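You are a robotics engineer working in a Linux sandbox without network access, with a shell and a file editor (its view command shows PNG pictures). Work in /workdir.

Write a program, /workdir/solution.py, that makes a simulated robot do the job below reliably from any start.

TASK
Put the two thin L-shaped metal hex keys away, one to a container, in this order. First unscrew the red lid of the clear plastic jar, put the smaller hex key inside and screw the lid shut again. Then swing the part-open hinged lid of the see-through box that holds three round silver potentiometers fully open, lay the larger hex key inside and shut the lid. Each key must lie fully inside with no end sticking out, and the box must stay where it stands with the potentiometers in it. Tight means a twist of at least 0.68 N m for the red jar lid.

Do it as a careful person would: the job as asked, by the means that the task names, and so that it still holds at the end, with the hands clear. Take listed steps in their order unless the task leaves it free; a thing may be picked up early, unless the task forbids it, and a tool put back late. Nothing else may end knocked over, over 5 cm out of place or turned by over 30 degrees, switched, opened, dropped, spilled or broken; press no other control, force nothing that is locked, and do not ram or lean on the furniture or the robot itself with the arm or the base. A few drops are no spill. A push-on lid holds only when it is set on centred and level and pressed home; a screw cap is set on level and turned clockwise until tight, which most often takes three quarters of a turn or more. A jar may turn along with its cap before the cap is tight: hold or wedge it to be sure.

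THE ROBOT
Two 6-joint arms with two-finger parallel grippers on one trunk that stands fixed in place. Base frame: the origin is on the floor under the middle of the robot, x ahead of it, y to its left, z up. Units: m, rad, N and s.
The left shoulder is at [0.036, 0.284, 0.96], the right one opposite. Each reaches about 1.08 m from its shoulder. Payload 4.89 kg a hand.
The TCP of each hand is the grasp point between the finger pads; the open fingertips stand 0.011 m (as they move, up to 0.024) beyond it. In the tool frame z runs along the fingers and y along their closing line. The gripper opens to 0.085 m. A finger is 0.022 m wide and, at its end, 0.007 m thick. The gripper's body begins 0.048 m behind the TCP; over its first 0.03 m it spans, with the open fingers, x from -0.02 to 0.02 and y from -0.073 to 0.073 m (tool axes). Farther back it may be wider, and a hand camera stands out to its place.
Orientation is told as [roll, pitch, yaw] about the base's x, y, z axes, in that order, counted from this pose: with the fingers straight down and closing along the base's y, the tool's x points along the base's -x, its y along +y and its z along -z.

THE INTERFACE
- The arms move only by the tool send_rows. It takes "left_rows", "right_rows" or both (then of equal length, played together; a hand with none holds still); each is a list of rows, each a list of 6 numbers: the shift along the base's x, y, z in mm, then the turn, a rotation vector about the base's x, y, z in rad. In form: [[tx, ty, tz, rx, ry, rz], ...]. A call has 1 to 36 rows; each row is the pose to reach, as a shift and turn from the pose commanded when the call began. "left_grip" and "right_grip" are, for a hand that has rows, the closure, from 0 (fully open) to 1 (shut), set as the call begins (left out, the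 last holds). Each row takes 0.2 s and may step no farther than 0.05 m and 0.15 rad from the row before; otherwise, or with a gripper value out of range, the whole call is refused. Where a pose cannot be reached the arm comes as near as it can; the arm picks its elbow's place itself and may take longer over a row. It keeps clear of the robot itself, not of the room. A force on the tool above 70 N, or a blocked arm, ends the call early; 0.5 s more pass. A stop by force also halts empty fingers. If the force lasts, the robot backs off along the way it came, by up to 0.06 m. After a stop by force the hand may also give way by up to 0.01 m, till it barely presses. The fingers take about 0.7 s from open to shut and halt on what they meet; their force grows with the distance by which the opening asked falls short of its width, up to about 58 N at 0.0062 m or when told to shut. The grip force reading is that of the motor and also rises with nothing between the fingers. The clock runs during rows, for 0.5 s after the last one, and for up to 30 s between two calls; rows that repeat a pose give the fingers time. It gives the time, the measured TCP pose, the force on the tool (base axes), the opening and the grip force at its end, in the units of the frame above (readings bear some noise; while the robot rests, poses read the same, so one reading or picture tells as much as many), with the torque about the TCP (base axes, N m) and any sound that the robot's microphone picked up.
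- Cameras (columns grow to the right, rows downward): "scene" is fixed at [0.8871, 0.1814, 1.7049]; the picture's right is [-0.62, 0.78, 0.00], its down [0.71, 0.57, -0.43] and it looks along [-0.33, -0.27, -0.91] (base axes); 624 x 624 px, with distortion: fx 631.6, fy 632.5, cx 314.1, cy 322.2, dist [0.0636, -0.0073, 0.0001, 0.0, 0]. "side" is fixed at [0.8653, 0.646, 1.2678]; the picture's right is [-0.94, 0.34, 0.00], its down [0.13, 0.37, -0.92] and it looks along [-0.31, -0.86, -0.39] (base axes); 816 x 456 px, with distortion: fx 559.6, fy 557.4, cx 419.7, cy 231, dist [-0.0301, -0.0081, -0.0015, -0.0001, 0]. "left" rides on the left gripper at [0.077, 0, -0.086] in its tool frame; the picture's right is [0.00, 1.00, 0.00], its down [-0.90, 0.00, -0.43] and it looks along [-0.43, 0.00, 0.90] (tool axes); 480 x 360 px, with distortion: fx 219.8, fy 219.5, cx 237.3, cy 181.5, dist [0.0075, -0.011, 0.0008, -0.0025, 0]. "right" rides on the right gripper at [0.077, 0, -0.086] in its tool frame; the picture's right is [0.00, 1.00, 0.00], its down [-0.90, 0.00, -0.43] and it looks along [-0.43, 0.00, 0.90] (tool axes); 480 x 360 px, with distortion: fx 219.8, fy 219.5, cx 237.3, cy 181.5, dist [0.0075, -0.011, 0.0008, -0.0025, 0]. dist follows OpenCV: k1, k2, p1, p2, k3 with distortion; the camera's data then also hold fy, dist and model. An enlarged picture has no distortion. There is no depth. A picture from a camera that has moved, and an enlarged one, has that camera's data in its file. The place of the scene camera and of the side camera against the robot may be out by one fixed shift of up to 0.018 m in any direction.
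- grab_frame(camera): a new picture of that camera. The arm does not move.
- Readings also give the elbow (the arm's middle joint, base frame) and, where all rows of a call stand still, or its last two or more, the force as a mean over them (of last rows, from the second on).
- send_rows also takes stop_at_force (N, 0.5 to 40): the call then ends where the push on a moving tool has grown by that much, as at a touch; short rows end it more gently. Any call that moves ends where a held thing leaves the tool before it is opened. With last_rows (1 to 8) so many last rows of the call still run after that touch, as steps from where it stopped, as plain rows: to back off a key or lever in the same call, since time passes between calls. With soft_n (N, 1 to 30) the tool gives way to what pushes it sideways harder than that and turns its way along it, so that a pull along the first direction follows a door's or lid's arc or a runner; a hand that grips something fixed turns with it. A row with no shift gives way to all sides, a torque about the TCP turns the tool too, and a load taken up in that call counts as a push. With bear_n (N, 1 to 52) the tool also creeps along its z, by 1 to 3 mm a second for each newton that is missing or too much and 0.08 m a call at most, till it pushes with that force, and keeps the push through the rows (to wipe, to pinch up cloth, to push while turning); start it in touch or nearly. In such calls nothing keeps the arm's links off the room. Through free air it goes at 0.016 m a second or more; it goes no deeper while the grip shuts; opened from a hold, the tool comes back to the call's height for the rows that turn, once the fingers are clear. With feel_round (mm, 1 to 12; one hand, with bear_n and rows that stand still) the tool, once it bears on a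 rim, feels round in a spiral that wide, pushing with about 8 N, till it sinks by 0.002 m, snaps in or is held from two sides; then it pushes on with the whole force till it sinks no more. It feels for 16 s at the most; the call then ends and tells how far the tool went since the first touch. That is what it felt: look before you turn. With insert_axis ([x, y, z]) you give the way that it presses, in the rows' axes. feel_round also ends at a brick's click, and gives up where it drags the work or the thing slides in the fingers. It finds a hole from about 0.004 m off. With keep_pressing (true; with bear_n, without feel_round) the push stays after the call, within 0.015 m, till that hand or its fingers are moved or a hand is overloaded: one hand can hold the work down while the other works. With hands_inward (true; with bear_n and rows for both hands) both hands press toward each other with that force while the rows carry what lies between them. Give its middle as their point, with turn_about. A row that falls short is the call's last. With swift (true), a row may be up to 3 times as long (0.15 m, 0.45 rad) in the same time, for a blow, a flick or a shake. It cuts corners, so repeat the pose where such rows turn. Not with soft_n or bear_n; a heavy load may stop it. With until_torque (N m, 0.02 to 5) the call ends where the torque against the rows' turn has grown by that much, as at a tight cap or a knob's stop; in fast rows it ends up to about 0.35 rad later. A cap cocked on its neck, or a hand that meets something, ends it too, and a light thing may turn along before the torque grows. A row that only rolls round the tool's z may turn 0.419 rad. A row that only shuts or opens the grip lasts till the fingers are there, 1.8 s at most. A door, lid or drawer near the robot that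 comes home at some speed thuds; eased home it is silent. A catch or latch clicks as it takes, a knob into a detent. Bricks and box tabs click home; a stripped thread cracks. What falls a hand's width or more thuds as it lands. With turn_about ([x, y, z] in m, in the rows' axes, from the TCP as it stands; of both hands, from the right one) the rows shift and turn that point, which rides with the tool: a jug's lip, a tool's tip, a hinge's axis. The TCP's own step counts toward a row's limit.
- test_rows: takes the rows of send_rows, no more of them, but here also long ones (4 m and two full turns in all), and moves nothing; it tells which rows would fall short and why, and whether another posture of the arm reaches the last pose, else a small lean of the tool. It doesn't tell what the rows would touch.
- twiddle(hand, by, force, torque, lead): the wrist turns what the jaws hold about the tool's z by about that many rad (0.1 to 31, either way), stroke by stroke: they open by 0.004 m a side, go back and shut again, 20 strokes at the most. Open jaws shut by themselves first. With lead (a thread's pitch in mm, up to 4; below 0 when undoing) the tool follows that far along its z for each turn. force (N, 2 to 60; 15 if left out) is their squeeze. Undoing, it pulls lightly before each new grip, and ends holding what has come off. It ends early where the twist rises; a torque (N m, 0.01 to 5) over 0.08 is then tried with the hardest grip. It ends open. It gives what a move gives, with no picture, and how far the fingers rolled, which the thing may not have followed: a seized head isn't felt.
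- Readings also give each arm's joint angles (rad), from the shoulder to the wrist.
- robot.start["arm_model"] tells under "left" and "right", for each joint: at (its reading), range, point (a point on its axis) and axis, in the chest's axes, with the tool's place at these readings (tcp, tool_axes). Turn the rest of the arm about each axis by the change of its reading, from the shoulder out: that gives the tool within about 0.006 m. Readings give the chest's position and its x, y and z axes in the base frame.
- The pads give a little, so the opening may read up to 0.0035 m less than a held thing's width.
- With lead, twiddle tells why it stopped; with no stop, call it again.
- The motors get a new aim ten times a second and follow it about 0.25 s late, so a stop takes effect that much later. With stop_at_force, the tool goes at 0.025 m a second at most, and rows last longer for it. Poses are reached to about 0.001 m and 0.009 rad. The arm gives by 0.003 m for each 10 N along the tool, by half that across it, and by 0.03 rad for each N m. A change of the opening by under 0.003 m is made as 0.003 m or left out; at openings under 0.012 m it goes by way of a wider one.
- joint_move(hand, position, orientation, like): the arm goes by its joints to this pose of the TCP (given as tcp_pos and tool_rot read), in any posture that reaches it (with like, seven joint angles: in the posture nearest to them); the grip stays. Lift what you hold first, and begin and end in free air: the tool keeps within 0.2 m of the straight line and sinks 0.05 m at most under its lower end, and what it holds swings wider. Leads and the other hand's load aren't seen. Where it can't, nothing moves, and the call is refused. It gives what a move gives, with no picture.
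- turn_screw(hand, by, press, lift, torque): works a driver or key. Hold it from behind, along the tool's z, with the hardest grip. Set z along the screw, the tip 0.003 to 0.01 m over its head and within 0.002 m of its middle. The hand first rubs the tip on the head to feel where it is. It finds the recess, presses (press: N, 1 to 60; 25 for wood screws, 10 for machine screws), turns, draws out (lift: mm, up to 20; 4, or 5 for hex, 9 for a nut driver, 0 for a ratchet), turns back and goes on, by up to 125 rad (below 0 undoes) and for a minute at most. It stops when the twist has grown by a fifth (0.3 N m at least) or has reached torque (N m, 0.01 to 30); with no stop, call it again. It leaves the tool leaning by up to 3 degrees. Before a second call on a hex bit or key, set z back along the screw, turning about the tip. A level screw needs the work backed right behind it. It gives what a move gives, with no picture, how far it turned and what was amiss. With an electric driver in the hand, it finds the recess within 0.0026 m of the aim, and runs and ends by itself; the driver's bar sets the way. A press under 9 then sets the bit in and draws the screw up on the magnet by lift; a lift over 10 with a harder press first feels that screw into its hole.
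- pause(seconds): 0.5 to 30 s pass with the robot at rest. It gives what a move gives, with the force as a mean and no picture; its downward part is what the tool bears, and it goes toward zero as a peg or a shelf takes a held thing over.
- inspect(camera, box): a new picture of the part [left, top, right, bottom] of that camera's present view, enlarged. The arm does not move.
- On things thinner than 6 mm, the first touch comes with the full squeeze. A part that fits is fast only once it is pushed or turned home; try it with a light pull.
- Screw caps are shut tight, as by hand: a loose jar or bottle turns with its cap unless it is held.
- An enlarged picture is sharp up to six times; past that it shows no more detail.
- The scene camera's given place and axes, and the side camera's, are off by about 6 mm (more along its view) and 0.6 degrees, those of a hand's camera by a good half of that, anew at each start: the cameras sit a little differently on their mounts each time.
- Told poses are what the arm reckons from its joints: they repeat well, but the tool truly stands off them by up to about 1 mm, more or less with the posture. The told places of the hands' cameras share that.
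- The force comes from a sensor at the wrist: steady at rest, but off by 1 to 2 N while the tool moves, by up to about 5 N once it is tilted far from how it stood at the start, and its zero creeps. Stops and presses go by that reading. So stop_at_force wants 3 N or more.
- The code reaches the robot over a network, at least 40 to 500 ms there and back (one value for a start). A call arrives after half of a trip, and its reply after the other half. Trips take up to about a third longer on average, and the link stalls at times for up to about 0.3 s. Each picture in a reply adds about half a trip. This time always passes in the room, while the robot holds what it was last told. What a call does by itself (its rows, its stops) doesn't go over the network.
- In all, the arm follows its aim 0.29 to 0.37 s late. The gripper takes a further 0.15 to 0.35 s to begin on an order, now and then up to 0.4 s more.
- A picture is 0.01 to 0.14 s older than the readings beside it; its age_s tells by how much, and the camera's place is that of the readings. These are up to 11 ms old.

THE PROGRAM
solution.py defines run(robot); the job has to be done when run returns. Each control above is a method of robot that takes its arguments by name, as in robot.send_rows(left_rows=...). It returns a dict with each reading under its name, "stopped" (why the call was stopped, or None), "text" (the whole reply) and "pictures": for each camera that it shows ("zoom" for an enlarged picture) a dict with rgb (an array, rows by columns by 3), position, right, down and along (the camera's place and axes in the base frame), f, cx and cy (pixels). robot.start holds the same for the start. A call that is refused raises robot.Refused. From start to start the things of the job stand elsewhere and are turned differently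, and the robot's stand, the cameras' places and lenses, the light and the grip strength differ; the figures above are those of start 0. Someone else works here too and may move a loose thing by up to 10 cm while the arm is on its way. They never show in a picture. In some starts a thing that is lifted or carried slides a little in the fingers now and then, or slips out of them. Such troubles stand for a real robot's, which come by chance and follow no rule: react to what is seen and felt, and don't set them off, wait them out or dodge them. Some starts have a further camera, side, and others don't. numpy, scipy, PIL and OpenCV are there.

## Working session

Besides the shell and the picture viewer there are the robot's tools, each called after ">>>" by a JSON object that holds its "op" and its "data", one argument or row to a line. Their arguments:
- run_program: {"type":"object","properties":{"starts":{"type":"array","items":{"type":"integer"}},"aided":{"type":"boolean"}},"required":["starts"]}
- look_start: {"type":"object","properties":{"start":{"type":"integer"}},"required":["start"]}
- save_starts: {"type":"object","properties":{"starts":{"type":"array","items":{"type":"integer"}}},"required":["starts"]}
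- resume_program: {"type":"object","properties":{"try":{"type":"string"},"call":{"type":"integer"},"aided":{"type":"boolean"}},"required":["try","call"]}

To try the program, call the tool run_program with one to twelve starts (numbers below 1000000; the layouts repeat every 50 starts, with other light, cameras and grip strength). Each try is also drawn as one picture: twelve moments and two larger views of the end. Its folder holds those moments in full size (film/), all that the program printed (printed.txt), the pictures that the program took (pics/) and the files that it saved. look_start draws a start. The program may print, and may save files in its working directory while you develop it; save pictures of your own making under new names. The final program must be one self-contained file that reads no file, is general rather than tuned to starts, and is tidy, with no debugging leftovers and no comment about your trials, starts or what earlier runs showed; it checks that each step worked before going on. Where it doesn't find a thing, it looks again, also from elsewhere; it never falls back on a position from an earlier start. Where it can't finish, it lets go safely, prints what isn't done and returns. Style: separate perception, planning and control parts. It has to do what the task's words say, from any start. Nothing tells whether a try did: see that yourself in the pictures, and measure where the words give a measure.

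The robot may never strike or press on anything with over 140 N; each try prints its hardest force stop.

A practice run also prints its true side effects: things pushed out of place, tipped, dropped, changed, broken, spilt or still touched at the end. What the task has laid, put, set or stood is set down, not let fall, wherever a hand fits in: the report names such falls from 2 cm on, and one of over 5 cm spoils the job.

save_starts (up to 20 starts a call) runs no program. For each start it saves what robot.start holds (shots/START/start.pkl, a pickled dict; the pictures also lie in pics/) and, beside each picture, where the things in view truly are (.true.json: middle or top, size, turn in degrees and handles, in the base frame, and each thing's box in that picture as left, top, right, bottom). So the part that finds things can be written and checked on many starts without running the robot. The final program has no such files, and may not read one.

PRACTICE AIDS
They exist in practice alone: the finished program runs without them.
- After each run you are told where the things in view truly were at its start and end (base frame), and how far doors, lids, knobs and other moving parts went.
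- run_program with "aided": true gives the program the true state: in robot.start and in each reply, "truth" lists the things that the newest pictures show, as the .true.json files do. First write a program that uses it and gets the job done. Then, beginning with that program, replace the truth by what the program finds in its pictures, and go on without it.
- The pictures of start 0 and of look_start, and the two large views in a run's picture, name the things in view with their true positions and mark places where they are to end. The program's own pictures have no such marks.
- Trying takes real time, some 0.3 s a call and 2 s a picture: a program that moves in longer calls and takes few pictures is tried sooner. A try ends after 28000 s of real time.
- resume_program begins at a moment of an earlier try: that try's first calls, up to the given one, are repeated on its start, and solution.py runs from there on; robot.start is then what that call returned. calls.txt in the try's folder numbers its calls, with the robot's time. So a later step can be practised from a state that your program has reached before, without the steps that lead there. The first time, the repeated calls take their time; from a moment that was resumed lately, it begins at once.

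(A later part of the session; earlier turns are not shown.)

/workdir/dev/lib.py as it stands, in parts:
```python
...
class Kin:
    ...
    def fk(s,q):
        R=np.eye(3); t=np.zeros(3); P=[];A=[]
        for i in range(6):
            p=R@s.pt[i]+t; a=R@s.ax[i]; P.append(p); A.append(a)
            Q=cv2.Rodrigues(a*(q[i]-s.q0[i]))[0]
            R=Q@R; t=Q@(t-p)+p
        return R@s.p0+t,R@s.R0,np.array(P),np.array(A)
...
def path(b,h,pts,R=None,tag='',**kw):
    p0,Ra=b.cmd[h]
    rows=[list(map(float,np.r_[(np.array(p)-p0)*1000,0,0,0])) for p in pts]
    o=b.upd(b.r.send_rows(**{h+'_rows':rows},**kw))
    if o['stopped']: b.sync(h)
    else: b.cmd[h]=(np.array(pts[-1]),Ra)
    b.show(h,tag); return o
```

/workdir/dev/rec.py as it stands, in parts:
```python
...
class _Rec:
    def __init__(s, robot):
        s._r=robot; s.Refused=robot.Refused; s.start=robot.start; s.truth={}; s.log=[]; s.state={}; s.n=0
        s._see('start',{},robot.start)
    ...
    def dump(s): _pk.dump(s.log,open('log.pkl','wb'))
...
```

```bash
mkdir -p /workdir/src && cd /workdir && cat > src/00_header.py <<'EOF'
"""Puts the small hex key into the screw jar and the large one into the hinged parts box.

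Perception turns pictures into places, planning turns places into poses of the hands, control moves
the robot, and the job at the end strings the steps together and checks each of them.
All measures are in m, rad and N, and in the base frame unless told otherwise.
"""
import itertools
import math
from math import radians
from typing import NamedTuple

import cv2
import numpy as np
from scipy import ndimage, optimize, spatial
from scipy.spatial.transform import Rotation

EOF
cat > src/10_geometry.py <<'EOF'
# ======================================================================================
# Geometry
# ======================================================================================

UP = np.array([0.0, 0.0, 1.0])
TOOL_DOWN = np.diag([-1.0, 1.0, -1.0])


class Trouble(Exception):
    """A step did not work out; the caller may look again and retry."""


class Pose(NamedTuple):
    """A place p and axes R (as columns). Both may have leading dimensions, to hold many poses."""
    p: np.ndarray
    R: np.ndarray

    def apply(self, points):
        points = np.asarray(points, float)
        if self.p.ndim == 1:
            return points @ self.R.T + self.p
        return points @ self.R.swapaxes(-1, -2) + self.p[..., None, :]

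    def local(self, points):
        return (np.asarray(points) - self.p) @ self.R

    def times(self, other):
        return Pose(self.p + (self.R @ other.p[..., None])[..., 0], self.R @ other.R)

    def inverse(self):
        return Pose(-self.R.T @ self.p, self.R.T)

    def shifted(self, by):
        return Pose(self.p + by, self.R)

    def backed(self, distance):
        return Pose(self.p - distance * self.R[..., 2], self.R)

    def pick(self, index):
        return Pose(self.p[index], self.R[index])


def stack(poses):
    return Pose(np.array([pose.p for pose in poses]), np.array([pose.R for pose in poses]))


def turn(vector):
    return cv2.Rodrigues(np.asarray(vector, float))[0]


def turn_vector(R):
    return Rotation.from_matrix(R).as_rotvec()


def about_z(angle):
    return turn([0, 0, angle])


def heading(angle):
    return np.stack([np.cos(angle), np.sin(angle), np.zeros_like(angle, float)], -1)


def bearing(vector):
    return np.arctan2(vector[..., 1], vector[..., 0])


def wrap(angle):
    return (angle + math.pi) % math.tau - math.pi


def dot(a, b):
    return (a * b).sum(-1)


def length(vector):
    return np.linalg.norm(vector, axis=-1)


def lift(xy, z):
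    """Points of the plane, put at height z."""
    xy = np.asarray(xy, float)[..., :2]
    return np.concatenate([xy, np.broadcast_to(z, xy.shape[:-1])[..., None]], -1)


def apart(a, b):
    """Horizontal distance."""
    return length(np.asarray(a)[..., :2] - np.asarray(b)[..., :2])


def circle(centre, radius, count=48):
    return centre + radius * heading(np.arange(count) * math.tau / count)


def along_line(corners, step):
    """Points at most a step apart along a chain of straight pieces."""
    corners = np.asarray(corners, float)
    pieces = [np.linspace(a, b, math.ceil(length(b - a) / step), endpoint=False)
              for a, b in zip(corners[:-1], corners[1:])]
    return np.vstack(pieces + [corners[-1:]])


def between(a, b, step, angle_step=0.1):
    """The poses of the straight way from a (left out) to b."""
    shift, rotation = b.p - a.p, turn_vector(b.R @ a.R.T)
    count = max(1, math.ceil(max(length(shift) / step, length(rotation) / angle_step)))
    return [Pose(a.p + shift * t, turn(rotation * t) @ a.R) for t in np.arange(1, count + 1) / count]


def hand_axes(yaw, lean=0.0, toward=None):
    """Tool axes: fingers down and turned by yaw, then leant so that they point toward a heading."""
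    toward = yaw if toward is None else toward
    return turn(-lean * heading(toward + math.pi / 2)) @ about_z(yaw) @ TOOL_DOWN

EOF
cat > src/15_shapes.py <<'EOF'
# ======================================================================================
# Shapes of the gripper and of the things of the job
# ======================================================================================

FULL_OPENING = 0.085
PAD_HALF_WIDTH, PAD_THICKNESS = 0.011, 0.0068
CAMERA_IN_TOOL = np.array([0.077, 0.0, -0.086])


def fingertip(opening):
    """How far the fingertips stand beyond the TCP."""
    return math.sqrt(0.0575 ** 2 - (opening / 2 - 0.0057) ** 2) - 0.033


def finger_points(opening, side):
    """The skin of one finger with its links, in the tool frame."""
    y, z = opening / 2, fingertip(opening)
    outline = along_line([(y, z - 0.037), (y, z), (y + PAD_THICKNESS, z), (y + PAD_THICKNESS, z - 0.007),
                          (y + 0.013, z - 0.007), (y + 0.013, z - 0.033), (y + 0.031, z - 0.043),
                          (y + 0.031, z - 0.052), (0.074, -0.06), (0.074, -0.095), (0.037, -0.1)], 0.008)
    half_width = np.interp(z - outline[:, 1], [0.033, 0.043, 0.08], [PAD_HALF_WIDTH, 0.014, 0.02])
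    return np.vstack([np.column_stack([share * half_width, side * outline[:, 0], outline[:, 1]])
                      for share in (-1, -0.33, 0.33, 1)])


def hand_points(opening):
    """The skin of the whole hand with its camera, in the tool frame."""
    camera = along_line([(0.037, -0.122), (0.073, -0.117), (0.097, -0.103), (0.088, -0.082), (0.064, -0.096)], 0.012)
    socket = along_line([(-0.03, -0.082), (-0.053, -0.082), (-0.053, -0.119)], 0.012)
    sides = [np.insert(np.vstack([camera, socket]), 1, y, axis=1) for y in (-0.015, 0.0, 0.015)]
    housing = [circle(z * UP, radius, 14) for z, radius in ((-0.048, 0.02), (-0.1, 0.039), (-0.125, 0.039))]
    return np.vstack([finger_points(opening, -1), finger_points(opening, 1), *sides, *housing])


JAR_RADIUS, JAR_HEIGHT, JAR_FLOOR, NECK_RADIUS = 0.040, 0.086, 0.004, 0.031
RING_RADIUS, RING_HEIGHT = 0.0355, 0.069
LID_RADIUS, LID_HEIGHT, SHUT_JAR_HEIGHT = 0.0365, 0.018, 0.089

# The box's frame stands on the bench under its middle; x points to the hinge, y runs along the hinge.
BOX_HALF = np.array([0.031, 0.0525])
BOX_HEIGHT, BOX_WALL = 0.036, 0.0025
HINGE = np.array([0.031, 0.0, 0.037])
FLAP_LENGTH, FLAP_TAB, FLAP_OPEN = 0.062, 0.006, radians(120)
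POT_PITCH, POT_OFFSET, POT_RADIUS, POT_HEIGHT, SHAFT_HEIGHT = 0.0313, 0.003, 0.012, 0.016, 0.032


class KeySize(NamedTuple):
    name: str
    long: float
    short: float
    thick: float


SMALL_KEY = KeySize('small hex key', 0.038, 0.021, 0.003)
LARGE_KEY = KeySize('large hex key', 0.059, 0.027, 0.004)
KEY_BEND = radians(85)


class Key(NamedTuple):
    """A hex key. Its frame sits in the bend, x along the long arm; the short arm is on that side (+1 or -1) of y."""
    size: KeySize
    side: int
    pose: Pose

    def skeleton(self, step=0.004):
        """The middle line in the key's own frame, from the long arm's end to the short arm's."""
        return along_line([(self.size.long, 0, 0), (0, 0, 0), self.size.short * heading(self.side * KEY_BEND)], step)

    @property
    def middle(self):
        return self.pose.apply(self.skeleton().mean(0))


class Box(NamedTuple):
    """The parts box, the angle of its hinged lid (the flap) and the feet of the potentiometers in its frame."""
    pose: Pose
    angle: float
    pots: np.ndarray


def flap_point(angle, radius):
    """The point of the flap's middle line at that distance from the hinge, in the box's frame."""
    return HINGE + radius * np.array([-math.cos(angle), 0.0, math.sin(angle)])

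EOF
cat > src/30_chain.py <<'EOF'
# ======================================================================================
# Planning: reach, clearance and routes
# ======================================================================================

class Chain:
    """Kinematics of one arm in closed form.

    Its angles are pan, three pitches, wrist swing and roll. The wrist is either in its usual posture
    or flipped, which keeps it high when the fingers point sideways.
    """
    LEAST_BEND, MOST_ROLL = 0.3, 2.95

    def __init__(self, model, chest):
        real = [index for index, axis in enumerate(model['axis']) if length(axis) > 0]
        points, axes = np.array(model['point'])[real] + chest, np.array(model['axis'])[real]
        tool = Pose(np.array(model['tcp']) + chest, np.array(model['tool_axes']).T)
        self.base = points[0]
        self.upper, self.fore = (length(np.cross(points[i + 1] - points[i], axes[1])) for i in (1, 2))
        self.offset = dot(points[4] - points[0], axes[1])
        self.link = abs(dot(points[5] - points[4], axes[4]))
        self.hand = length(np.cross(tool.p - points[4], axes[4]))
        self._real, self._readings, self._angles = real, np.array(model['at']), self.solve(tool)[0]
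        self._signs = np.sign(dot(axes, [UP, *[axes[1]] * 3, heading(self._angles[0]), tool.R[:, 2]]))

    def solve(self, pose, flipped=False):
        """The angles for a pose, and whether they are within reach."""
        fingers = pose.R[..., 2]
        wrist = pose.p - self.hand * fingers - self.base
        pan = bearing(wrist) - np.arcsin(np.clip(self.offset / apart(wrist, 0 * UP), -1, 1))
        ahead, aside = heading(pan), heading(pan + math.pi / 2)
        link = np.cross(fingers, aside) * (-1 if flipped else 1)
        link /= length(link)[..., None]
        out, high = dot(wrist - self.link * link, ahead), (wrist - self.link * link)[..., 2]
        bend = np.arccos(np.clip((out ** 2 + high ** 2 - self.upper ** 2 - self.fore ** 2)
                                 / (2 * self.upper * self.fore), -1, 1))
        pitch = np.arctan2(out, high) - np.arctan2(self.fore * np.sin(bend), self.upper + self.fore * np.cos(bend))
        nod = np.arctan2(dot(link, ahead), link[..., 2]) % math.tau - pitch - bend
        swing = np.arcsin(dot(fingers, aside))
        roll = np.arctan2(-dot(pose.R[..., 0], np.cross(fingers, link)), -dot(pose.R[..., 0], link))
        angles = np.stack([pan, pitch, bend, nod, math.pi - swing if flipped else swing, roll], -1)
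        return angles, (bend > self.LEAST_BEND) & (abs(roll) < self.MOST_ROLL) & (abs(swing) < 1.1)

    def place(self, angles):
        """The tool's poses for rows of angles, and the centres of balls that cover the arm."""
        pan, pitch, bend, nod, swing, roll = (angles[..., [i]] for i in range(6))
        ahead, aside = heading(pan[..., 0]), heading(pan[..., 0] + math.pi / 2)
        upper, fore, link = (np.sin(a) * ahead + np.cos(a) * UP for a in (pitch, pitch + bend, pitch + bend + nod))
        fingers = np.cos(swing) * np.cross(aside, link) + np.sin(swing) * aside
        x_axis = -np.cos(roll) * link - np.sin(roll) * np.cross(fingers, link)
        elbow = self.base + self.upper * upper
        fore_end = elbow + self.fore * fore
        wrist = fore_end + self.offset * aside + self.link * link
        balls = [elbow + share * self.fore * fore for share in (0, 0.25, 0.5, 0.75, 1)]
        balls += [fore_end + share * self.offset * aside for share in (0.5, 1)]
        balls += [wrist + share * self.link * link for share in (-1.3, -0.5)]
        balls += [wrist + depth * fingers for depth in (-0.03, 0.02, 0.07)]
        tool = Pose(wrist + self.hand * fingers, np.stack([x_axis, np.cross(fingers, x_axis), fingers], -1))
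        return tool, np.stack(balls, -2)

    def readings(self, angles):
        """The robot's own joint readings for these angles."""
        readings = self._readings.copy()
        readings[self._real] += self._signs * (angles - self._angles)
        readings[-2:] = wrap(readings[-2:])
        return readings

EOF
cat > dev/t_chain.py <<'EOF'
import pickle,glob
src=''.join(open(f'/workdir/src/{n}.py').read() for n in ('00_header','10_geometry','15_shapes','30_chain')); exec(src)
np.set_printoptions(precision=4,suppress=True,linewidth=200)
for s in (0,7):
  st=pickle.load(open(f'/workdir/shots/{s}/start.pkl','rb'))
  for h in ('left','right'):
    c=Chain(st['arm_model'][h],np.array(st['chest position']))
    print(h,c.upper,c.fore,c.offset,c.link,c.hand,c._signs,c._angles)
    for fl,P in((False,Pose(np.array([0.8,0.0,0.9]),hand_axes(1.0,0.4,0.2))),(True,Pose(np.array([0.82,-0.17,0.898]),hand_axes(radians(150),radians(75),radians(-30))))):
      a,ok=c.solve(P,fl); T,b=c.place(a); print(ok,a,abs(T.p-P.p).max(),abs(T.R-P.R).max(),c.readings(a))
      import sys; sys.path.insert(0,'/workdir/dev'); import lib
      K=lib.Kin(st['arm_model'][h],np.array(st['chest position'])); p,R,_,_=K.fk(c.readings(a)[[0,1,3,4,5,6]]); print('   ',p-P.p,abs(R-P.R).max())
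print(hand_points(0.02).shape,fingertip(0),fingertip(0.02),fingertip(0.085),fingertip(0.073))
for f in ('z_right_key','r_key'):
  p=pickle.load(open(f'/workdir/runs/004_start0/{f}.pkl','rb')); print({k:v for k,v in p.items() if k!='rgb'})
EOF
python dev/t_chain.py
```

```text
left 0.42500190459267545 0.39208130336287395 -0.13400785999999998 0.09998314000000003 0.2419896423455578 [-1.  1.  1. -1.  1. -1.] [-0.1722  0.0036  1.5172  0.0501  0.0001 -0.1748]
True [-0.4232  0.8366  1.1385 -0.735   0.2293 -1.3848] 1.1102230246251565e-16 2.220446049250313e-16 [0.4232 0.8367 0.     1.1383 2.3056 1.8    1.3846]
    [0. 0. 0.] 1.2293313697911423e-05
True [-0.5193  1.0527  0.811   1.5398  3.1457  0.0011] 4.440892098500626e-16 7.771561172376096e-16 [ 0.5193  1.0528  0.      0.8108  0.0309 -1.5667 -0.0012]
    [ 0.     -0.0001  0.0001] 3.569444239809316e-05
right 0.4250290173612287 0.3919254316343148 0.13397895999999998 0.10001379000000007 0.2421261080206965 [ 1.  1.  1. -1. -1.  1.] [0.069  0.1005 1.4105 0.0604 0.0005 0.0697]
True [ 0.3781  0.8006  1.2225 -0.8465 -0.0691 -0.6357] 1.1102230246251565e-16 1.1102230246251565e-16 [ 0.3782  0.8004  0.      1.2227  2.4174  1.6399 -0.6356]
    [0.0001 0.     0.0001] 1.398483133610573e-05
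True [0.3802 0.9196 1.0859 1.5448 4.0032 0.3176] 1.1102230246251565e-16 7.520413310824892e-16 [ 0.3803  0.9195  0.      1.0861  0.0261 -2.4324  0.3177]
    [-0.  0.  0.] 5.489510431216926e-05
left 0.4249636326097667 0.392044498249031 -0.13404978999999997 0.10002768999999997 0.24200501475506206 [-1.  1.  1. -1.  1. -1.] [-0.2699 -0.1099  1.4164  0.2632 -0.0003 -0.2699]
True [-0.4231  0.8368  1.1381 -0.7348  0.2292 -1.3847] 2.220446049250313e-16 1.1102230246251565e-16 [0.4232 0.8369 0.     1.138  2.3056 1.8    1.3847]
    [-0.     -0.     -0.0001] 1.5995541314331452e-05
True [-0.5192  1.053   0.8101  1.5403  3.1459  0.0011] 1.1102230246251565e-16 3.3306690738754696e-16 [ 0.5193  1.0531  0.      0.81    0.0306 -1.5665 -0.0011]
    [-0.     -0.0001 -0.    ] 6.130214774416332e-05
right 0.42501989392721484 0.3919623862870568 0.13399253999999997 0.10000678 0.2420560446934232 [ 1.  1.  1. -1. -1.  1.] [ 0.058  -0.079   1.3902  0.26    0.0001  0.0593]
True [ 0.378   0.8008  1.2221 -0.8464 -0.069  -0.6357] 1.1102230246251565e-16 3.3306690738754696e-16 [ 0.3782  0.8007  0.      1.2223  2.4173  1.6398 -0.6357]
    [0. 0. 0.] 1.7190232026897956e-05
True [0.3801 0.9198 1.0856 1.5449 4.0031 0.3175] 1.1102230246251565e-16 3.3306690738754696e-16 [ 0.3802  0.9197  0.      1.0857  0.026  -2.4324  0.3175]
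    [-0.  0. -0.] 3.763669726847055e-05
(374, 3) 0.0242167807552994 0.024338991968816476 0.011181557238286656 0.01555522628924718
{'position': array([ 0.716 , -0.0843,  1.0672]), 'right': array([0.0002, 1.    , 0.001 ]), 'down': array([ 0.9025, -0.0006,  0.4307]), 'along': array([ 0.4307,  0.0008, -0.9025]), 'f': 786.0, 'cx': 240.5, 'cy': 252.7, 'age_s': 0.106}
{'position': array([ 0.7161, -0.0843,  1.0671]), 'right': array([0.0002, 1.    , 0.0008]), 'down': array([ 0.9026, -0.0006,  0.4304]), 'along': array([ 0.4304,  0.0007, -0.9026]), 'f': 219.8, 'cx': 237.3, 'cy': 181.5, 'fy': 219.5, 'dist': array([ 0.0075, -0.011 ,  0.0008, -0.0025,  0.    ]), 'model': 'radial', 'age_s': 0.105}
```

```bash
cd /workdir && cat > src/20_view.py <<'EOF'
# ======================================================================================
# Perception: cameras
# ======================================================================================

class View:
    """A picture and its camera. The correction is the camera's true pose in its told frame."""

    def __init__(self, camera, picture, correction, hand=()):
        self.camera, self.rgb = camera, picture['rgb']
        self.told = Pose(np.array(picture['position'], float),
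                         np.column_stack([picture['right'], picture['down'], picture['along']]))
        self.correction = correction
        self.focal = np.array([picture['f'], picture.get('fy') or picture['f']])
        self.centre = np.array([picture['cx'], picture['cy']])
        self.distortion = picture.get('dist')
        self.size = np.array(self.rgb.shape[1::-1])
        self.open = np.ones(self.rgb.shape[:2], np.uint8)
        for part in hand:
            outline = cv2.convexHull(self.pixels(self.pose.local(part)).astype(np.int32))
            cv2.fillConvexPoly(self.open, outline, 0)

    @property
    def pose(self):
        return self.told.times(self.correction)

    def pixels(self, local):
        """Where points of the camera's own frame show in the picture."""
        flat = np.clip(local[..., :2] / np.maximum(local[..., 2:], 1e-3), -1.6, 1.6)
        if self.distortion is not None:
            k1, k2, p1, p2, k3 = self.distortion
            x, y, rr = flat[..., :1], flat[..., 1:], dot(flat, flat)[..., None]
            flat = flat * (1 + rr * (k1 + rr * (k2 + rr * k3)) + 2 * (p1 * y + p2 * x)) + rr * np.array([p2, p1])
        return flat * self.focal + self.centre

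    def project(self, points):
        return self.pixels(self.pose.local(points))

    def rays(self, pixels):
        """Directions through pixels, in the base frame."""
        flat = (np.asarray(pixels, float) - self.centre) / self.focal
        for _ in range(4):
            flat = flat + (pixels - self.pixels(lift(flat, 1.0))) / self.focal
        return lift(flat, 1.0) @ self.pose.R.T

    def locate(self, pixels, height):
        """Where the rays through pixels meet a level plane."""
        rays, origin = self.rays(pixels), self.pose.p
        return origin + rays * ((height - origin[2]) / rays[..., 2:])

    def sample(self, points, image=None):
        """The picture's colours at a table of points, and which of these points it shows."""
        where = self.project(points).astype(np.float32)
        values = cv2.remap(np.float32(self.rgb if image is None else image), where, None, cv2.INTER_LINEAR,
                           borderMode=cv2.BORDER_REPLICATE)
        return values, cv2.remap(self.open, where, None, cv2.INTER_NEAREST) > 0


class Sheet:
    """A level grid of square cells: rows run along x, columns along y."""

    def __init__(self, low, high, cell):
        self.low, self.cell = np.asarray(low, float)[:2], cell
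        self.shape = tuple(np.round((np.asarray(high)[:2] - self.low) / cell).astype(int) + 1)

    @classmethod
    def around(cls, centre, reach, cell):
        return cls(centre[:2] - reach, centre[:2] + reach, cell)

    def points(self, height):
        return lift(self.place(np.stack(np.indices(self.shape), -1)), height)

    def place(self, index):
        return self.low + np.asarray(index) * self.cell

    def index(self, points):
        index = np.rint((np.asarray(points)[..., :2] - self.low) / self.cell).astype(int)
        return tuple(np.clip(index[..., axis], 0, self.shape[axis] - 1) for axis in (0, 1))

EOF
cat > src/40_control.py <<'EOF'
# ======================================================================================
# Control
# ======================================================================================

class Arm:
    """One arm with its gripper."""
    ROWS_A_CALL = 24

    def __init__(self, rig, side):
        self.rig, self.side = rig, side
        self.chain = Chain(rig.readings['arm_model'][side], np.array(rig.readings['chest position']))
        self.flipped = False
        self.load = np.zeros((0, 3))

    def _reading(self, name):
        return np.array(self.rig.readings[f'{self.side}_{name}'], float)

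    @property
    def pose(self):
        return Pose(self._reading('tcp_pos'),
                    Rotation.from_euler('xyz', self._reading('tool_rot')).as_matrix() @ TOOL_DOWN)

    @property
    def opening(self):
        return float(np.clip(self._reading('width'), 0, FULL_OPENING))

    @property
    def force(self):
        return self._reading('force')

    @property
    def torque(self):
        return self._reading('ft_torque')

    def _send(self, rows, **options):
        return self.rig.call('send_rows', **{f'{self.side}_rows': np.array(rows, float).tolist()}, **options)['stopped']

    def follow(self, poses, **options):
        """Runs through the poses and comes to rest; tells why it was stopped, or None."""
        origin, poses = self.pose, list(poses) + [poses[-1]]
        for first in range(0, len(poses), self.ROWS_A_CALL):
            batch = poses[first:first + self.ROWS_A_CALL]
            stopped = self._send([[*1000 * (pose.p - origin.p), *turn_vector(pose.R @ origin.R.T)] for pose in batch],
                                 **options)
            if stopped:
                return stopped
            origin = batch[-1]
        return None

    def move(self, goal, step=0.02, **options):
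        return self.follow(between(self.pose, goal, step), **options)

    def nudge(self, shift=(0, 0, 0), spin=0.0, step=0.002, spin_step=0.12, **options):
        """Shifts, and turns about the vertical, from the pose last commanded; for moves in contact."""
        count = max(1, math.ceil(max(length(shift) / step, abs(spin) / spin_step)))
        shares = np.minimum(np.arange(1, count + 2) / count, 1)
        return self._send(np.outer(shares, [*1000 * np.array(shift), 0, 0, spin]), **options)

    def rest(self):
        """Stands still for a moment, which gives the force as a mean."""
        self._send(np.zeros((3, 6)))

    def set_opening(self, opening):
        self._send(np.zeros((1, 6)), **{f'{self.side}_grip': 1 - opening / FULL_OPENING})
        return self.opening

    def change_posture(self, pose, flipped):
        """Goes by the joints to a pose in free air, with the wrist flipped or not."""
        like = self.chain.readings(self.chain.solve(pose, flipped)[0])
        self.rig.call('joint_move', hand=self.side, position=pose.p.tolist(), like=like.tolist(),
                      orientation=Rotation.from_matrix(pose.R @ TOOL_DOWN).as_euler('xyz').tolist())
        self.flipped = flipped


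class Rig:
    """The robot: its two arms, its cameras and its latest readings."""

    def __init__(self, robot):
        self.robot, self.readings = robot, dict(robot.start)
        self.arms = {side: Arm(self, side) for side in ('left', 'right')}
        self.corrections = {camera: Pose(np.zeros(3), np.eye(3)) for camera in robot.start['pictures']}
        self.first_views = {camera: self._view(camera, picture) for camera, picture in robot.start['pictures'].items()}
        self._mounts = {side: arm.pose.inverse().times(self.first_views[side].told) for side, arm in self.arms.items()}

    def call(self, name, **arguments):
        try:
            reply = getattr(self.robot, name)(**arguments)
        except self.robot.Refused as refusal:
            raise Trouble(f'{name} was refused: {refusal}') from refusal
        self.readings.update(reply)
        return reply

    def _view(self, camera, picture):
        arm = self.arms.get(camera)
        hand = [arm.pose.apply(part) for part in hand_silhouette(arm.opening)] if arm else ()
        return View(camera, picture, self.corrections[camera], hand)

    def picture(self, camera):
        return self._view(camera, self.call('grab_frame', camera=camera)['pictures'][camera])

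    def close_up(self, camera, target, reach):
        """An enlarged picture of what lies within reach of the target."""
        lens = self.first_views[camera]
        told = self.arms[camera].pose.times(self._mounts[camera]) if camera in self.arms else lens.told
        local = told.times(self.corrections[camera]).local(target)
        half = np.clip(reach * lens.focal[0] / local[2], lens.size.min() / 12, lens.size.min() / 2 - 1)
        middle = np.clip(lens.pixels(local), half, lens.size - half)
        box = [int(edge) for edge in (*middle - half, *middle + half)]
        return self._view(camera, self.call('inspect', camera=camera, box=box)['pictures']['zoom'])

EOF
python - <<'EOF'
import re
p='/workdir/src/15_shapes.py'; s=open(p).read()
s=s.replace('''JAR_RADIUS, JAR_HEIGHT''','''def hand_silhouette(opening):
    """Convex pieces of the hand that hide part of its own camera's picture, in the tool frame."""
    fingers = [finger_points(opening, side) for side in (-1, 1)]
    tips = [points[points[:, 2] > fingertip(opening) - 0.04] for points in fingers]
    roots = np.vstack([points[points[:, 2] < fingertip(opening) - 0.03] for points in fingers])
    return [np.vstack([part + 0.003 * shift for shift in circle(0 * UP, 1, 4)]) for part in (*tips, roots)]


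JAR_RADIUS, JAR_HEIGHT''',1)
open(p,'w').write(s)
EOF
cat > src/31_routes.py <<'EOF'
class Relief:
    """How high things stand on the bench: the surveyed clutter, and posts (x, y, top, radius) for all else."""
    CELL = 0.001

    def __init__(self, ground, posts):
        self.ground, self.posts = ground, posts[np.argsort(posts[:, 2])]
        self.sheet = Sheet(*WORK_AREA, self.CELL)
        self._widened = {}

    def _heights(self, margin):
        if margin not in self._widened:
            heights = np.zeros(self.sheet.shape, np.float32)
            for x, y, top, radius in self.posts:
                row, column = (np.array([x, y]) - self.sheet.low) / self.CELL
                cv2.circle(heights, (round(8 * column), round(8 * row)), round(8 * (radius + margin) / self.CELL),
                           float(top), cv2.FILLED, shift=3)
            self._widened[margin] = heights, self.ground.clutter(margin)
        return self._widened[margin]

    def room(self, points, margin):
        """How far each set of points may sink before it comes within the margin of a thing."""
        posts, clutter = self._heights(margin)
        tops = np.maximum(posts[self.sheet.index(points)], clutter[self.ground.sheet.index(points)])
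        return (points[..., 2] - tops).min(-1) - margin


ARM_RADIUS = 0.06
ARM_SKIN = np.vstack([circle(0 * UP, ARM_RADIUS, 8), circle(-0.7 * ARM_RADIUS * UP, 0.7 * ARM_RADIUS, 6)])
MARGINS = (0.003, 0.008, 0.016)


def post_rows(points, radius):
    points = np.reshape(points, (-1, 3))
    return np.column_stack([points, np.full(len(points), radius)])


def arm_posts(arm):
    balls = arm.chain.place(arm.chain.solve(arm.pose, arm.flipped)[0])[1]
    return np.vstack([post_rows(arm.pose.apply(hand_points(arm.opening)), 0.005),
                      post_rows(balls + ARM_RADIUS * UP, ARM_RADIUS)])


def margin_of(arm, relief, poses, skin, flipped=False):
    """For each pose the widest of the margins that hand and arm keep there; 0 if none or out of reach."""
    angles, reachable = arm.chain.solve(poses, flipped)
    limbs = arm.chain.place(angles)[1][..., None, :] + ARM_SKIN
    points = np.concatenate([poses.apply(skin), limbs.reshape(*limbs.shape[:-3], -1, 3)], -2)
    return reachable * np.max([margin * (relief.room(points, margin) > 0) for margin in MARGINS], 0)


def raised(arm, pose, level):
    """The pose brought up to a level, and drawn toward the shoulder as far as the reach demands."""
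    inward = heading(bearing(arm.chain.base - pose.p))
    for pull in np.arange(0, 0.3, 0.02):
        via = Pose(lift(pose.p + pull * inward, max(level, pose.p[2])), pose.R)
        if arm.chain.solve(via, arm.flipped)[1]:
            break
    return via


def plan_route(arm, relief, goal):
    """The rows of a free way to the goal: as low as may be, so that nothing carried can fall far."""
    bench, start = relief.ground.height, arm.pose
    if not arm.chain.solve(goal, arm.flipped)[1]:
        raise Trouble(f'the {arm.side} arm does not reach {goal.p.round(3)}')
    skin = np.vstack([hand_points(arm.opening), arm.load])
    for margin, rise in itertools.product(MARGINS[::-1], (0.0, 0.1, 0.14, 0.18, 0.24, 0.3)):
        corners = stack([start, raised(arm, start, bench + rise), raised(arm, goal, bench + rise), goal])
        poses = arm.chain.place(along_line(arm.chain.solve(corners, arm.flipped)[0], 0.012))[0]
        from_ends = np.minimum(length(poses.p - start.p), length(poses.p - goal.p))
        needed = np.where(from_ends < 0.025, MARGINS[0], margin) * (length(poses.p - start.p) > 0.01)
        above_bench = poses.apply(skin)[..., 2].min(-1) - bench > needed - 0.002
        if (above_bench & (margin_of(arm, relief, poses, skin, arm.flipped) >= needed)).all():
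            return thinned(poses, 0.025 if len(arm.load) else 0.04)
    raise Trouble(f'no free way for the {arm.side} arm to {goal.p.round(3)}')


def thinned(poses, step, angle_step=0.11):
    """Rows out of closely spaced poses; they start and end gently."""
    turns = Rotation.from_matrix(poses.R[1:] @ poses.R[:-1].swapaxes(1, 2)).magnitude()
    spent = np.cumsum(np.r_[0, np.maximum(length(np.diff(poses.p, axis=0)) / step, turns / angle_step)])
    marks = np.linspace(0, spent[-1], math.ceil(spent[-1] / 0.9) + 2)
    marks = np.r_[marks[1] / 3, marks[1:-1], marks[-1] - marks[1] / 3, marks[-1]]
    return [poses.pick(min(index, len(spent) - 1)) for index in np.searchsorted(spent, marks)]


def plan_vantage(arm, relief, target, yaw=None, distance=0.11):
    """(cost, pose) from which the hand's camera sees the target freely, turned as near to a yaw as may be."""
    outward = bearing(target - arm.chain.base)
    yaw = outward if yaw is None else yaw
    options = list(itertools.product(np.radians(np.arange(-180, 180, 20)), np.radians([0, 12, 24, 36]), (0, 0.04)))
    poses = stack([Pose(target, hand_axes(yaw + swing, lean, outward)).times(
        Pose(np.array([-0.035, 0.0, -distance - farther]), np.eye(3))) for swing, lean, farther in options])
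    eye = poses.apply(CAMERA_IN_TOOL[None])
    sight = eye + np.linspace(0, 0.85, 30)[:, None] * (target - eye)
    cost = abs(np.array(options)) @ [0.5, 2.0, 8.0] + 2.0 * (relief.room(sight, MARGINS[1]) < 0)
    cost[margin_of(arm, relief, poses, hand_points(FULL_OPENING)) < MARGINS[-1]] = np.inf
    return cost.min(), poses.pick(cost.argmin())

EOF
cat > dev/build.py <<'EOF'
import sys
def build(names,out='/workdir/solution.py',extra=()):
    parts=[open(f'/workdir/src/{n}.py').read().strip('\n') for n in names]+[open(f'/workdir/dev/{n}.py').read().strip('\n') for n in extra]
    s=''
    for i,p in enumerate(parts): s+=p+'\n\n\n'
    s=s.rstrip('\n')+'\n'
    if out: open(out,'w').write(s)
    return s
if __name__=='__main__':
    import glob,os
    names=sorted(os.path.basename(f)[:-3] for f in glob.glob('/workdir/src/*.py'))
    s=build(names,extra=sys.argv[1:]); compile(s,'solution.py','exec'); print(len(s.split('\n')),'lines')
EOF
cat > dev/d1.py <<'EOF'
WORK_AREA=((0.45,-0.6),(1.2,0.55))
class Ground:
    def __init__(s,jar):
        s.height=0.86; s.sheet=Sheet(*WORK_AREA,0.005); P=s.sheet.points(0)-jar
        h=np.zeros(s.sheet.shape,np.float32); h[P[...,0]>0.115]=0.91; h[(P[...,0]>0.14)&(abs(P[...,1]-0.09)<0.1)]=1.09; s.h=h
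    def clutter(s,m): return cv2.dilate(s.h,np.ones((1+2*int(m/0.005+0.5),)*2))
def run(robot):
    robot=_Rec(robot)
    try: collect(robot)
    finally: robot.dump()
def collect(robot):
    rig=Rig(robot); T=robot.truth
    jar=np.array(T['plastic jar']['centre']); box=np.array(T['clear parts box']['centre'])
    ground=Ground(jar)
    posts=np.array([[*jar[:2],0.95,0.04]]+[[box[0],box[1]+d,0.95,0.035] for d in(-0.035,0,0.035)])
    other={'left':'right','right':'left'}
    def relief(a): return Relief(ground,np.vstack([posts,arm_posts(rig.arms[other[a.side]])]))
    def go(a,p):
        r=a.follow(plan_route(a,relief(a),p)); print(a.side,p.p.round(3),(a.pose.p-p.p).round(4),round(length(turn_vector(a.pose.R@p.R.T)),4),r)
    park={s:Pose(np.array([0.45,sg*0.45,1.2]),hand_axes(0)) for s,sg in(('left',1),('right',-1))}
    for s,a in rig.arms.items():
        print(a.set_opening(0.02)); go(a,park[s])
    robot.tag='scene'; rig.picture('scene')
    for x in(0.70,0.91):
        for y in(-0.27,-0.05,0.17):
            robot.tag='tile'; rig.close_up('scene',np.array([x,y,0.86]),0.16)
    robot.tag='scenebox'; rig.close_up('scene',box+[0.015,0,0],0.09)
    for s,sg in(('left',1),('right',-1)):
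        a=rig.arms[s]
        for x,y,yaw,lean,tw in((0.62,0.28,0,18,0),(0.62,0.02,0,18,0),(0.78,0.33,-90,15,-90),(0.70,0.08,70,0,0)):
            go(a,Pose(np.array([x,sg*y-0.05,1.13]),hand_axes(sg*radians(yaw),radians(lean),sg*radians(tw))))
            robot.tag='survey'; rig.picture(s)
        for n,r in(('small hex key',0.055),('large hex key',0.06),('plastic jar',0.06),('clear parts box',0.085)):
            if n not in T: print('no truth',n); continue
            c=np.array(T[n]['centre'])
            if n=='plastic jar': c[2]=0.949
            cs={k:plan_vantage(b,Relief(ground,posts),c+[0,0,0.0],distance=0.11 if 'key' in n else 0.13) for k,b in rig.arms.items()}
            if min(cs,key=lambda k:cs[k][0]+1e-3*apart(rig.arms[k].chain.base,c))!=s: continue
            go(a,cs[s][1]); robot.tag=n; rig.close_up(s,c,r)
            if 'box' in n:
                go(a,plan_vantage(a,Relief(ground,posts),c,yaw=-sg*math.pi/2,distance=0.13)[1]); robot.tag='boxside'; rig.close_up(s,c,r)
        go(a,park[s])
EOF
python dev/build.py rec d1
```

```text
652 lines
```

>>> {"op": "run_program", "data": {
  "starts": [8],
  "aided": true
}}

```text
start 8: the program crashed; ended at 85 s after 43 calls; force stops 0; side effects: none; picture: runs/011_start8/film.png
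truly, at the start (base frame, m): plastic jar middle [0.82, -0.22, 0.903], turned -90.0 degrees; small hex key middle [0.768, -0.347, 0.862], turned -31.0 degrees; clear box lid middle [0.831, -0.02, 0.922], turned to 49.7 degrees (shut 0.0, open 120.0); large hex key middle [0.895, 0.082, 0.862], turned 7.0 degrees; clear parts box middle [0.82, -0.02, 0.878], turned -90.0 degrees; red jar lid middle [0.82, -0.22, 0.94], turned -90.0 degrees
truly, at the end (base frame, m): plastic jar middle [0.82, -0.22, 0.903], turned -90.0 degrees; small hex key middle [0.768, -0.347, 0.862], turned -31.0 degrees; clear box lid middle [0.831, -0.02, 0.922], turned to 49.7 degrees (shut 0.0, open 120.0); large hex key middle [0.895, 0.082, 0.862], turned 7.0 degrees; clear parts box middle [0.82, -0.02, 0.878], turned -90.0 degrees; black bass bridge middle [0.396, 0.728, 0.915], turned -87.0 degrees; vice jaw middle [0.621, 0.37, 0.812], slid to -0.0 (shut 0.0, open 0.1); long bar clamp middle [0.586, 0.594, 0.8], turned -90.0 degrees; bass guitar body middle [0.555, 0.729, 0.893], turned -90.0 degrees
truly, parts that move: clear box lid turns from 0 (shut) to 120 (open) degrees: 49.7 at the start, 49.7 to 49.7 on the way, 49.7 at the end; long clamp handle turns from -540 (shut) to 1440 (open) degrees: -100 at the start, -100 to -100 on the way, -100 at the end; long clamp head slides from -40 (shut) to 39 (open) mm: 0 at the start, 0 to 0 on the way, 0 at the end; long clamp jaw slides from -3 (shut) to 8 (open) mm: -0.5 at the start, -0.5 to -0.5 on the way, -0.5 at the end; vice jaw slides from 0 (shut) to 100 (open) mm: -0 at the start, -0 to -0 on the way, -0 at the end; tape hook slides from 0 (shut) to 45 (open) mm: -0 at the start, -0 to -0 on the way, -0 at the end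; potentiometer shaft turns from 0 (shut) to 300 (open) degrees: -0 at the start, -0 to -0 on the way, -0 at the end; vice handle turns from 0 (shut) to 4500 (open) degrees: -0 at the start, -0 to -0 on the way, -0 at the end
0.02
left [0.45 0.45 1.2 ] [ 0.0003  0.     -0.0002] 0.002 None
0.02
right [ 0.45 -0.45  1.2 ] [ 0.      0.     -0.0004] 0.0 None
left [0.62 0.23 1.13] [-0.0007  0.0001  0.0006] 0.0044 None
left [ 0.62 -0.03  1.13] [-0.0002  0.      0.    ] 0.0077 None
left [0.78 0.28 1.13] [ 0.0006  0.     -0.0002] 0.0025 None
left [0.7  0.03 1.13] [ 0.0004  0.0002 -0.0001] 0.0042 None
left [0.906 0.078 0.977] [-0.0004 -0.0003 -0.0001] 0.0046 None
left [0.45 0.45 1.2 ] [-0.0004  0.0001  0.0002] 0.0036 None
right [ 0.62 -0.33  1.13] [-0.0001  0.0001  0.0004] 0.0028 None
right [ 0.62 -0.07  1.13] [-0.0002 -0.0002  0.0003] 0.0044 None
right [ 0.78 -0.38  1.13] [ 0.0005  0.0002 -0.0001] 0.0061 None
right [ 0.7  -0.13  1.13] [-0.0004 -0.0002 -0.0001] 0.0043 None
right [ 0.803 -0.343  0.972] [-0.      0.0003  0.0002] 0.003 None
right [ 0.854 -0.211  1.079] [-0.0001 -0.0002  0.    ] 0.0031 None
right [ 0.826 -0.017  1.012] [ 0.      0.0002 -0.0004] 0.0052 None
right [0.808 0.013 1.008] [-0.     -0.0006  0.0006] 0.0073 None
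right [ 0.45 -0.45  1.2 ] [ 0.0003  0.0002 -0.0003] 0.0041 None
Traceback (most recent call last):
  File "solution.py", line 619, in run
    finally: robot.dump()
             ~~~~~~~~~~^^
  File "solution.py", line 606, in dump
    def dump(s): _pk.dump(s.log,open('log.pkl','wb'))
                 ~~~~~~~~^^^^^^^^^^^^^^^^^^^^^^^^^^^^
AttributeError: Can't get local object '_Rec.__getattr__.<locals>.call'
```

```bash
cd /workdir && sed -i 's/s.state={}; s.n=0/s.state={}; s.n=0; s.tag=None/' dev/rec.py && python dev/build.py rec d1
```

```text
652 lines
```

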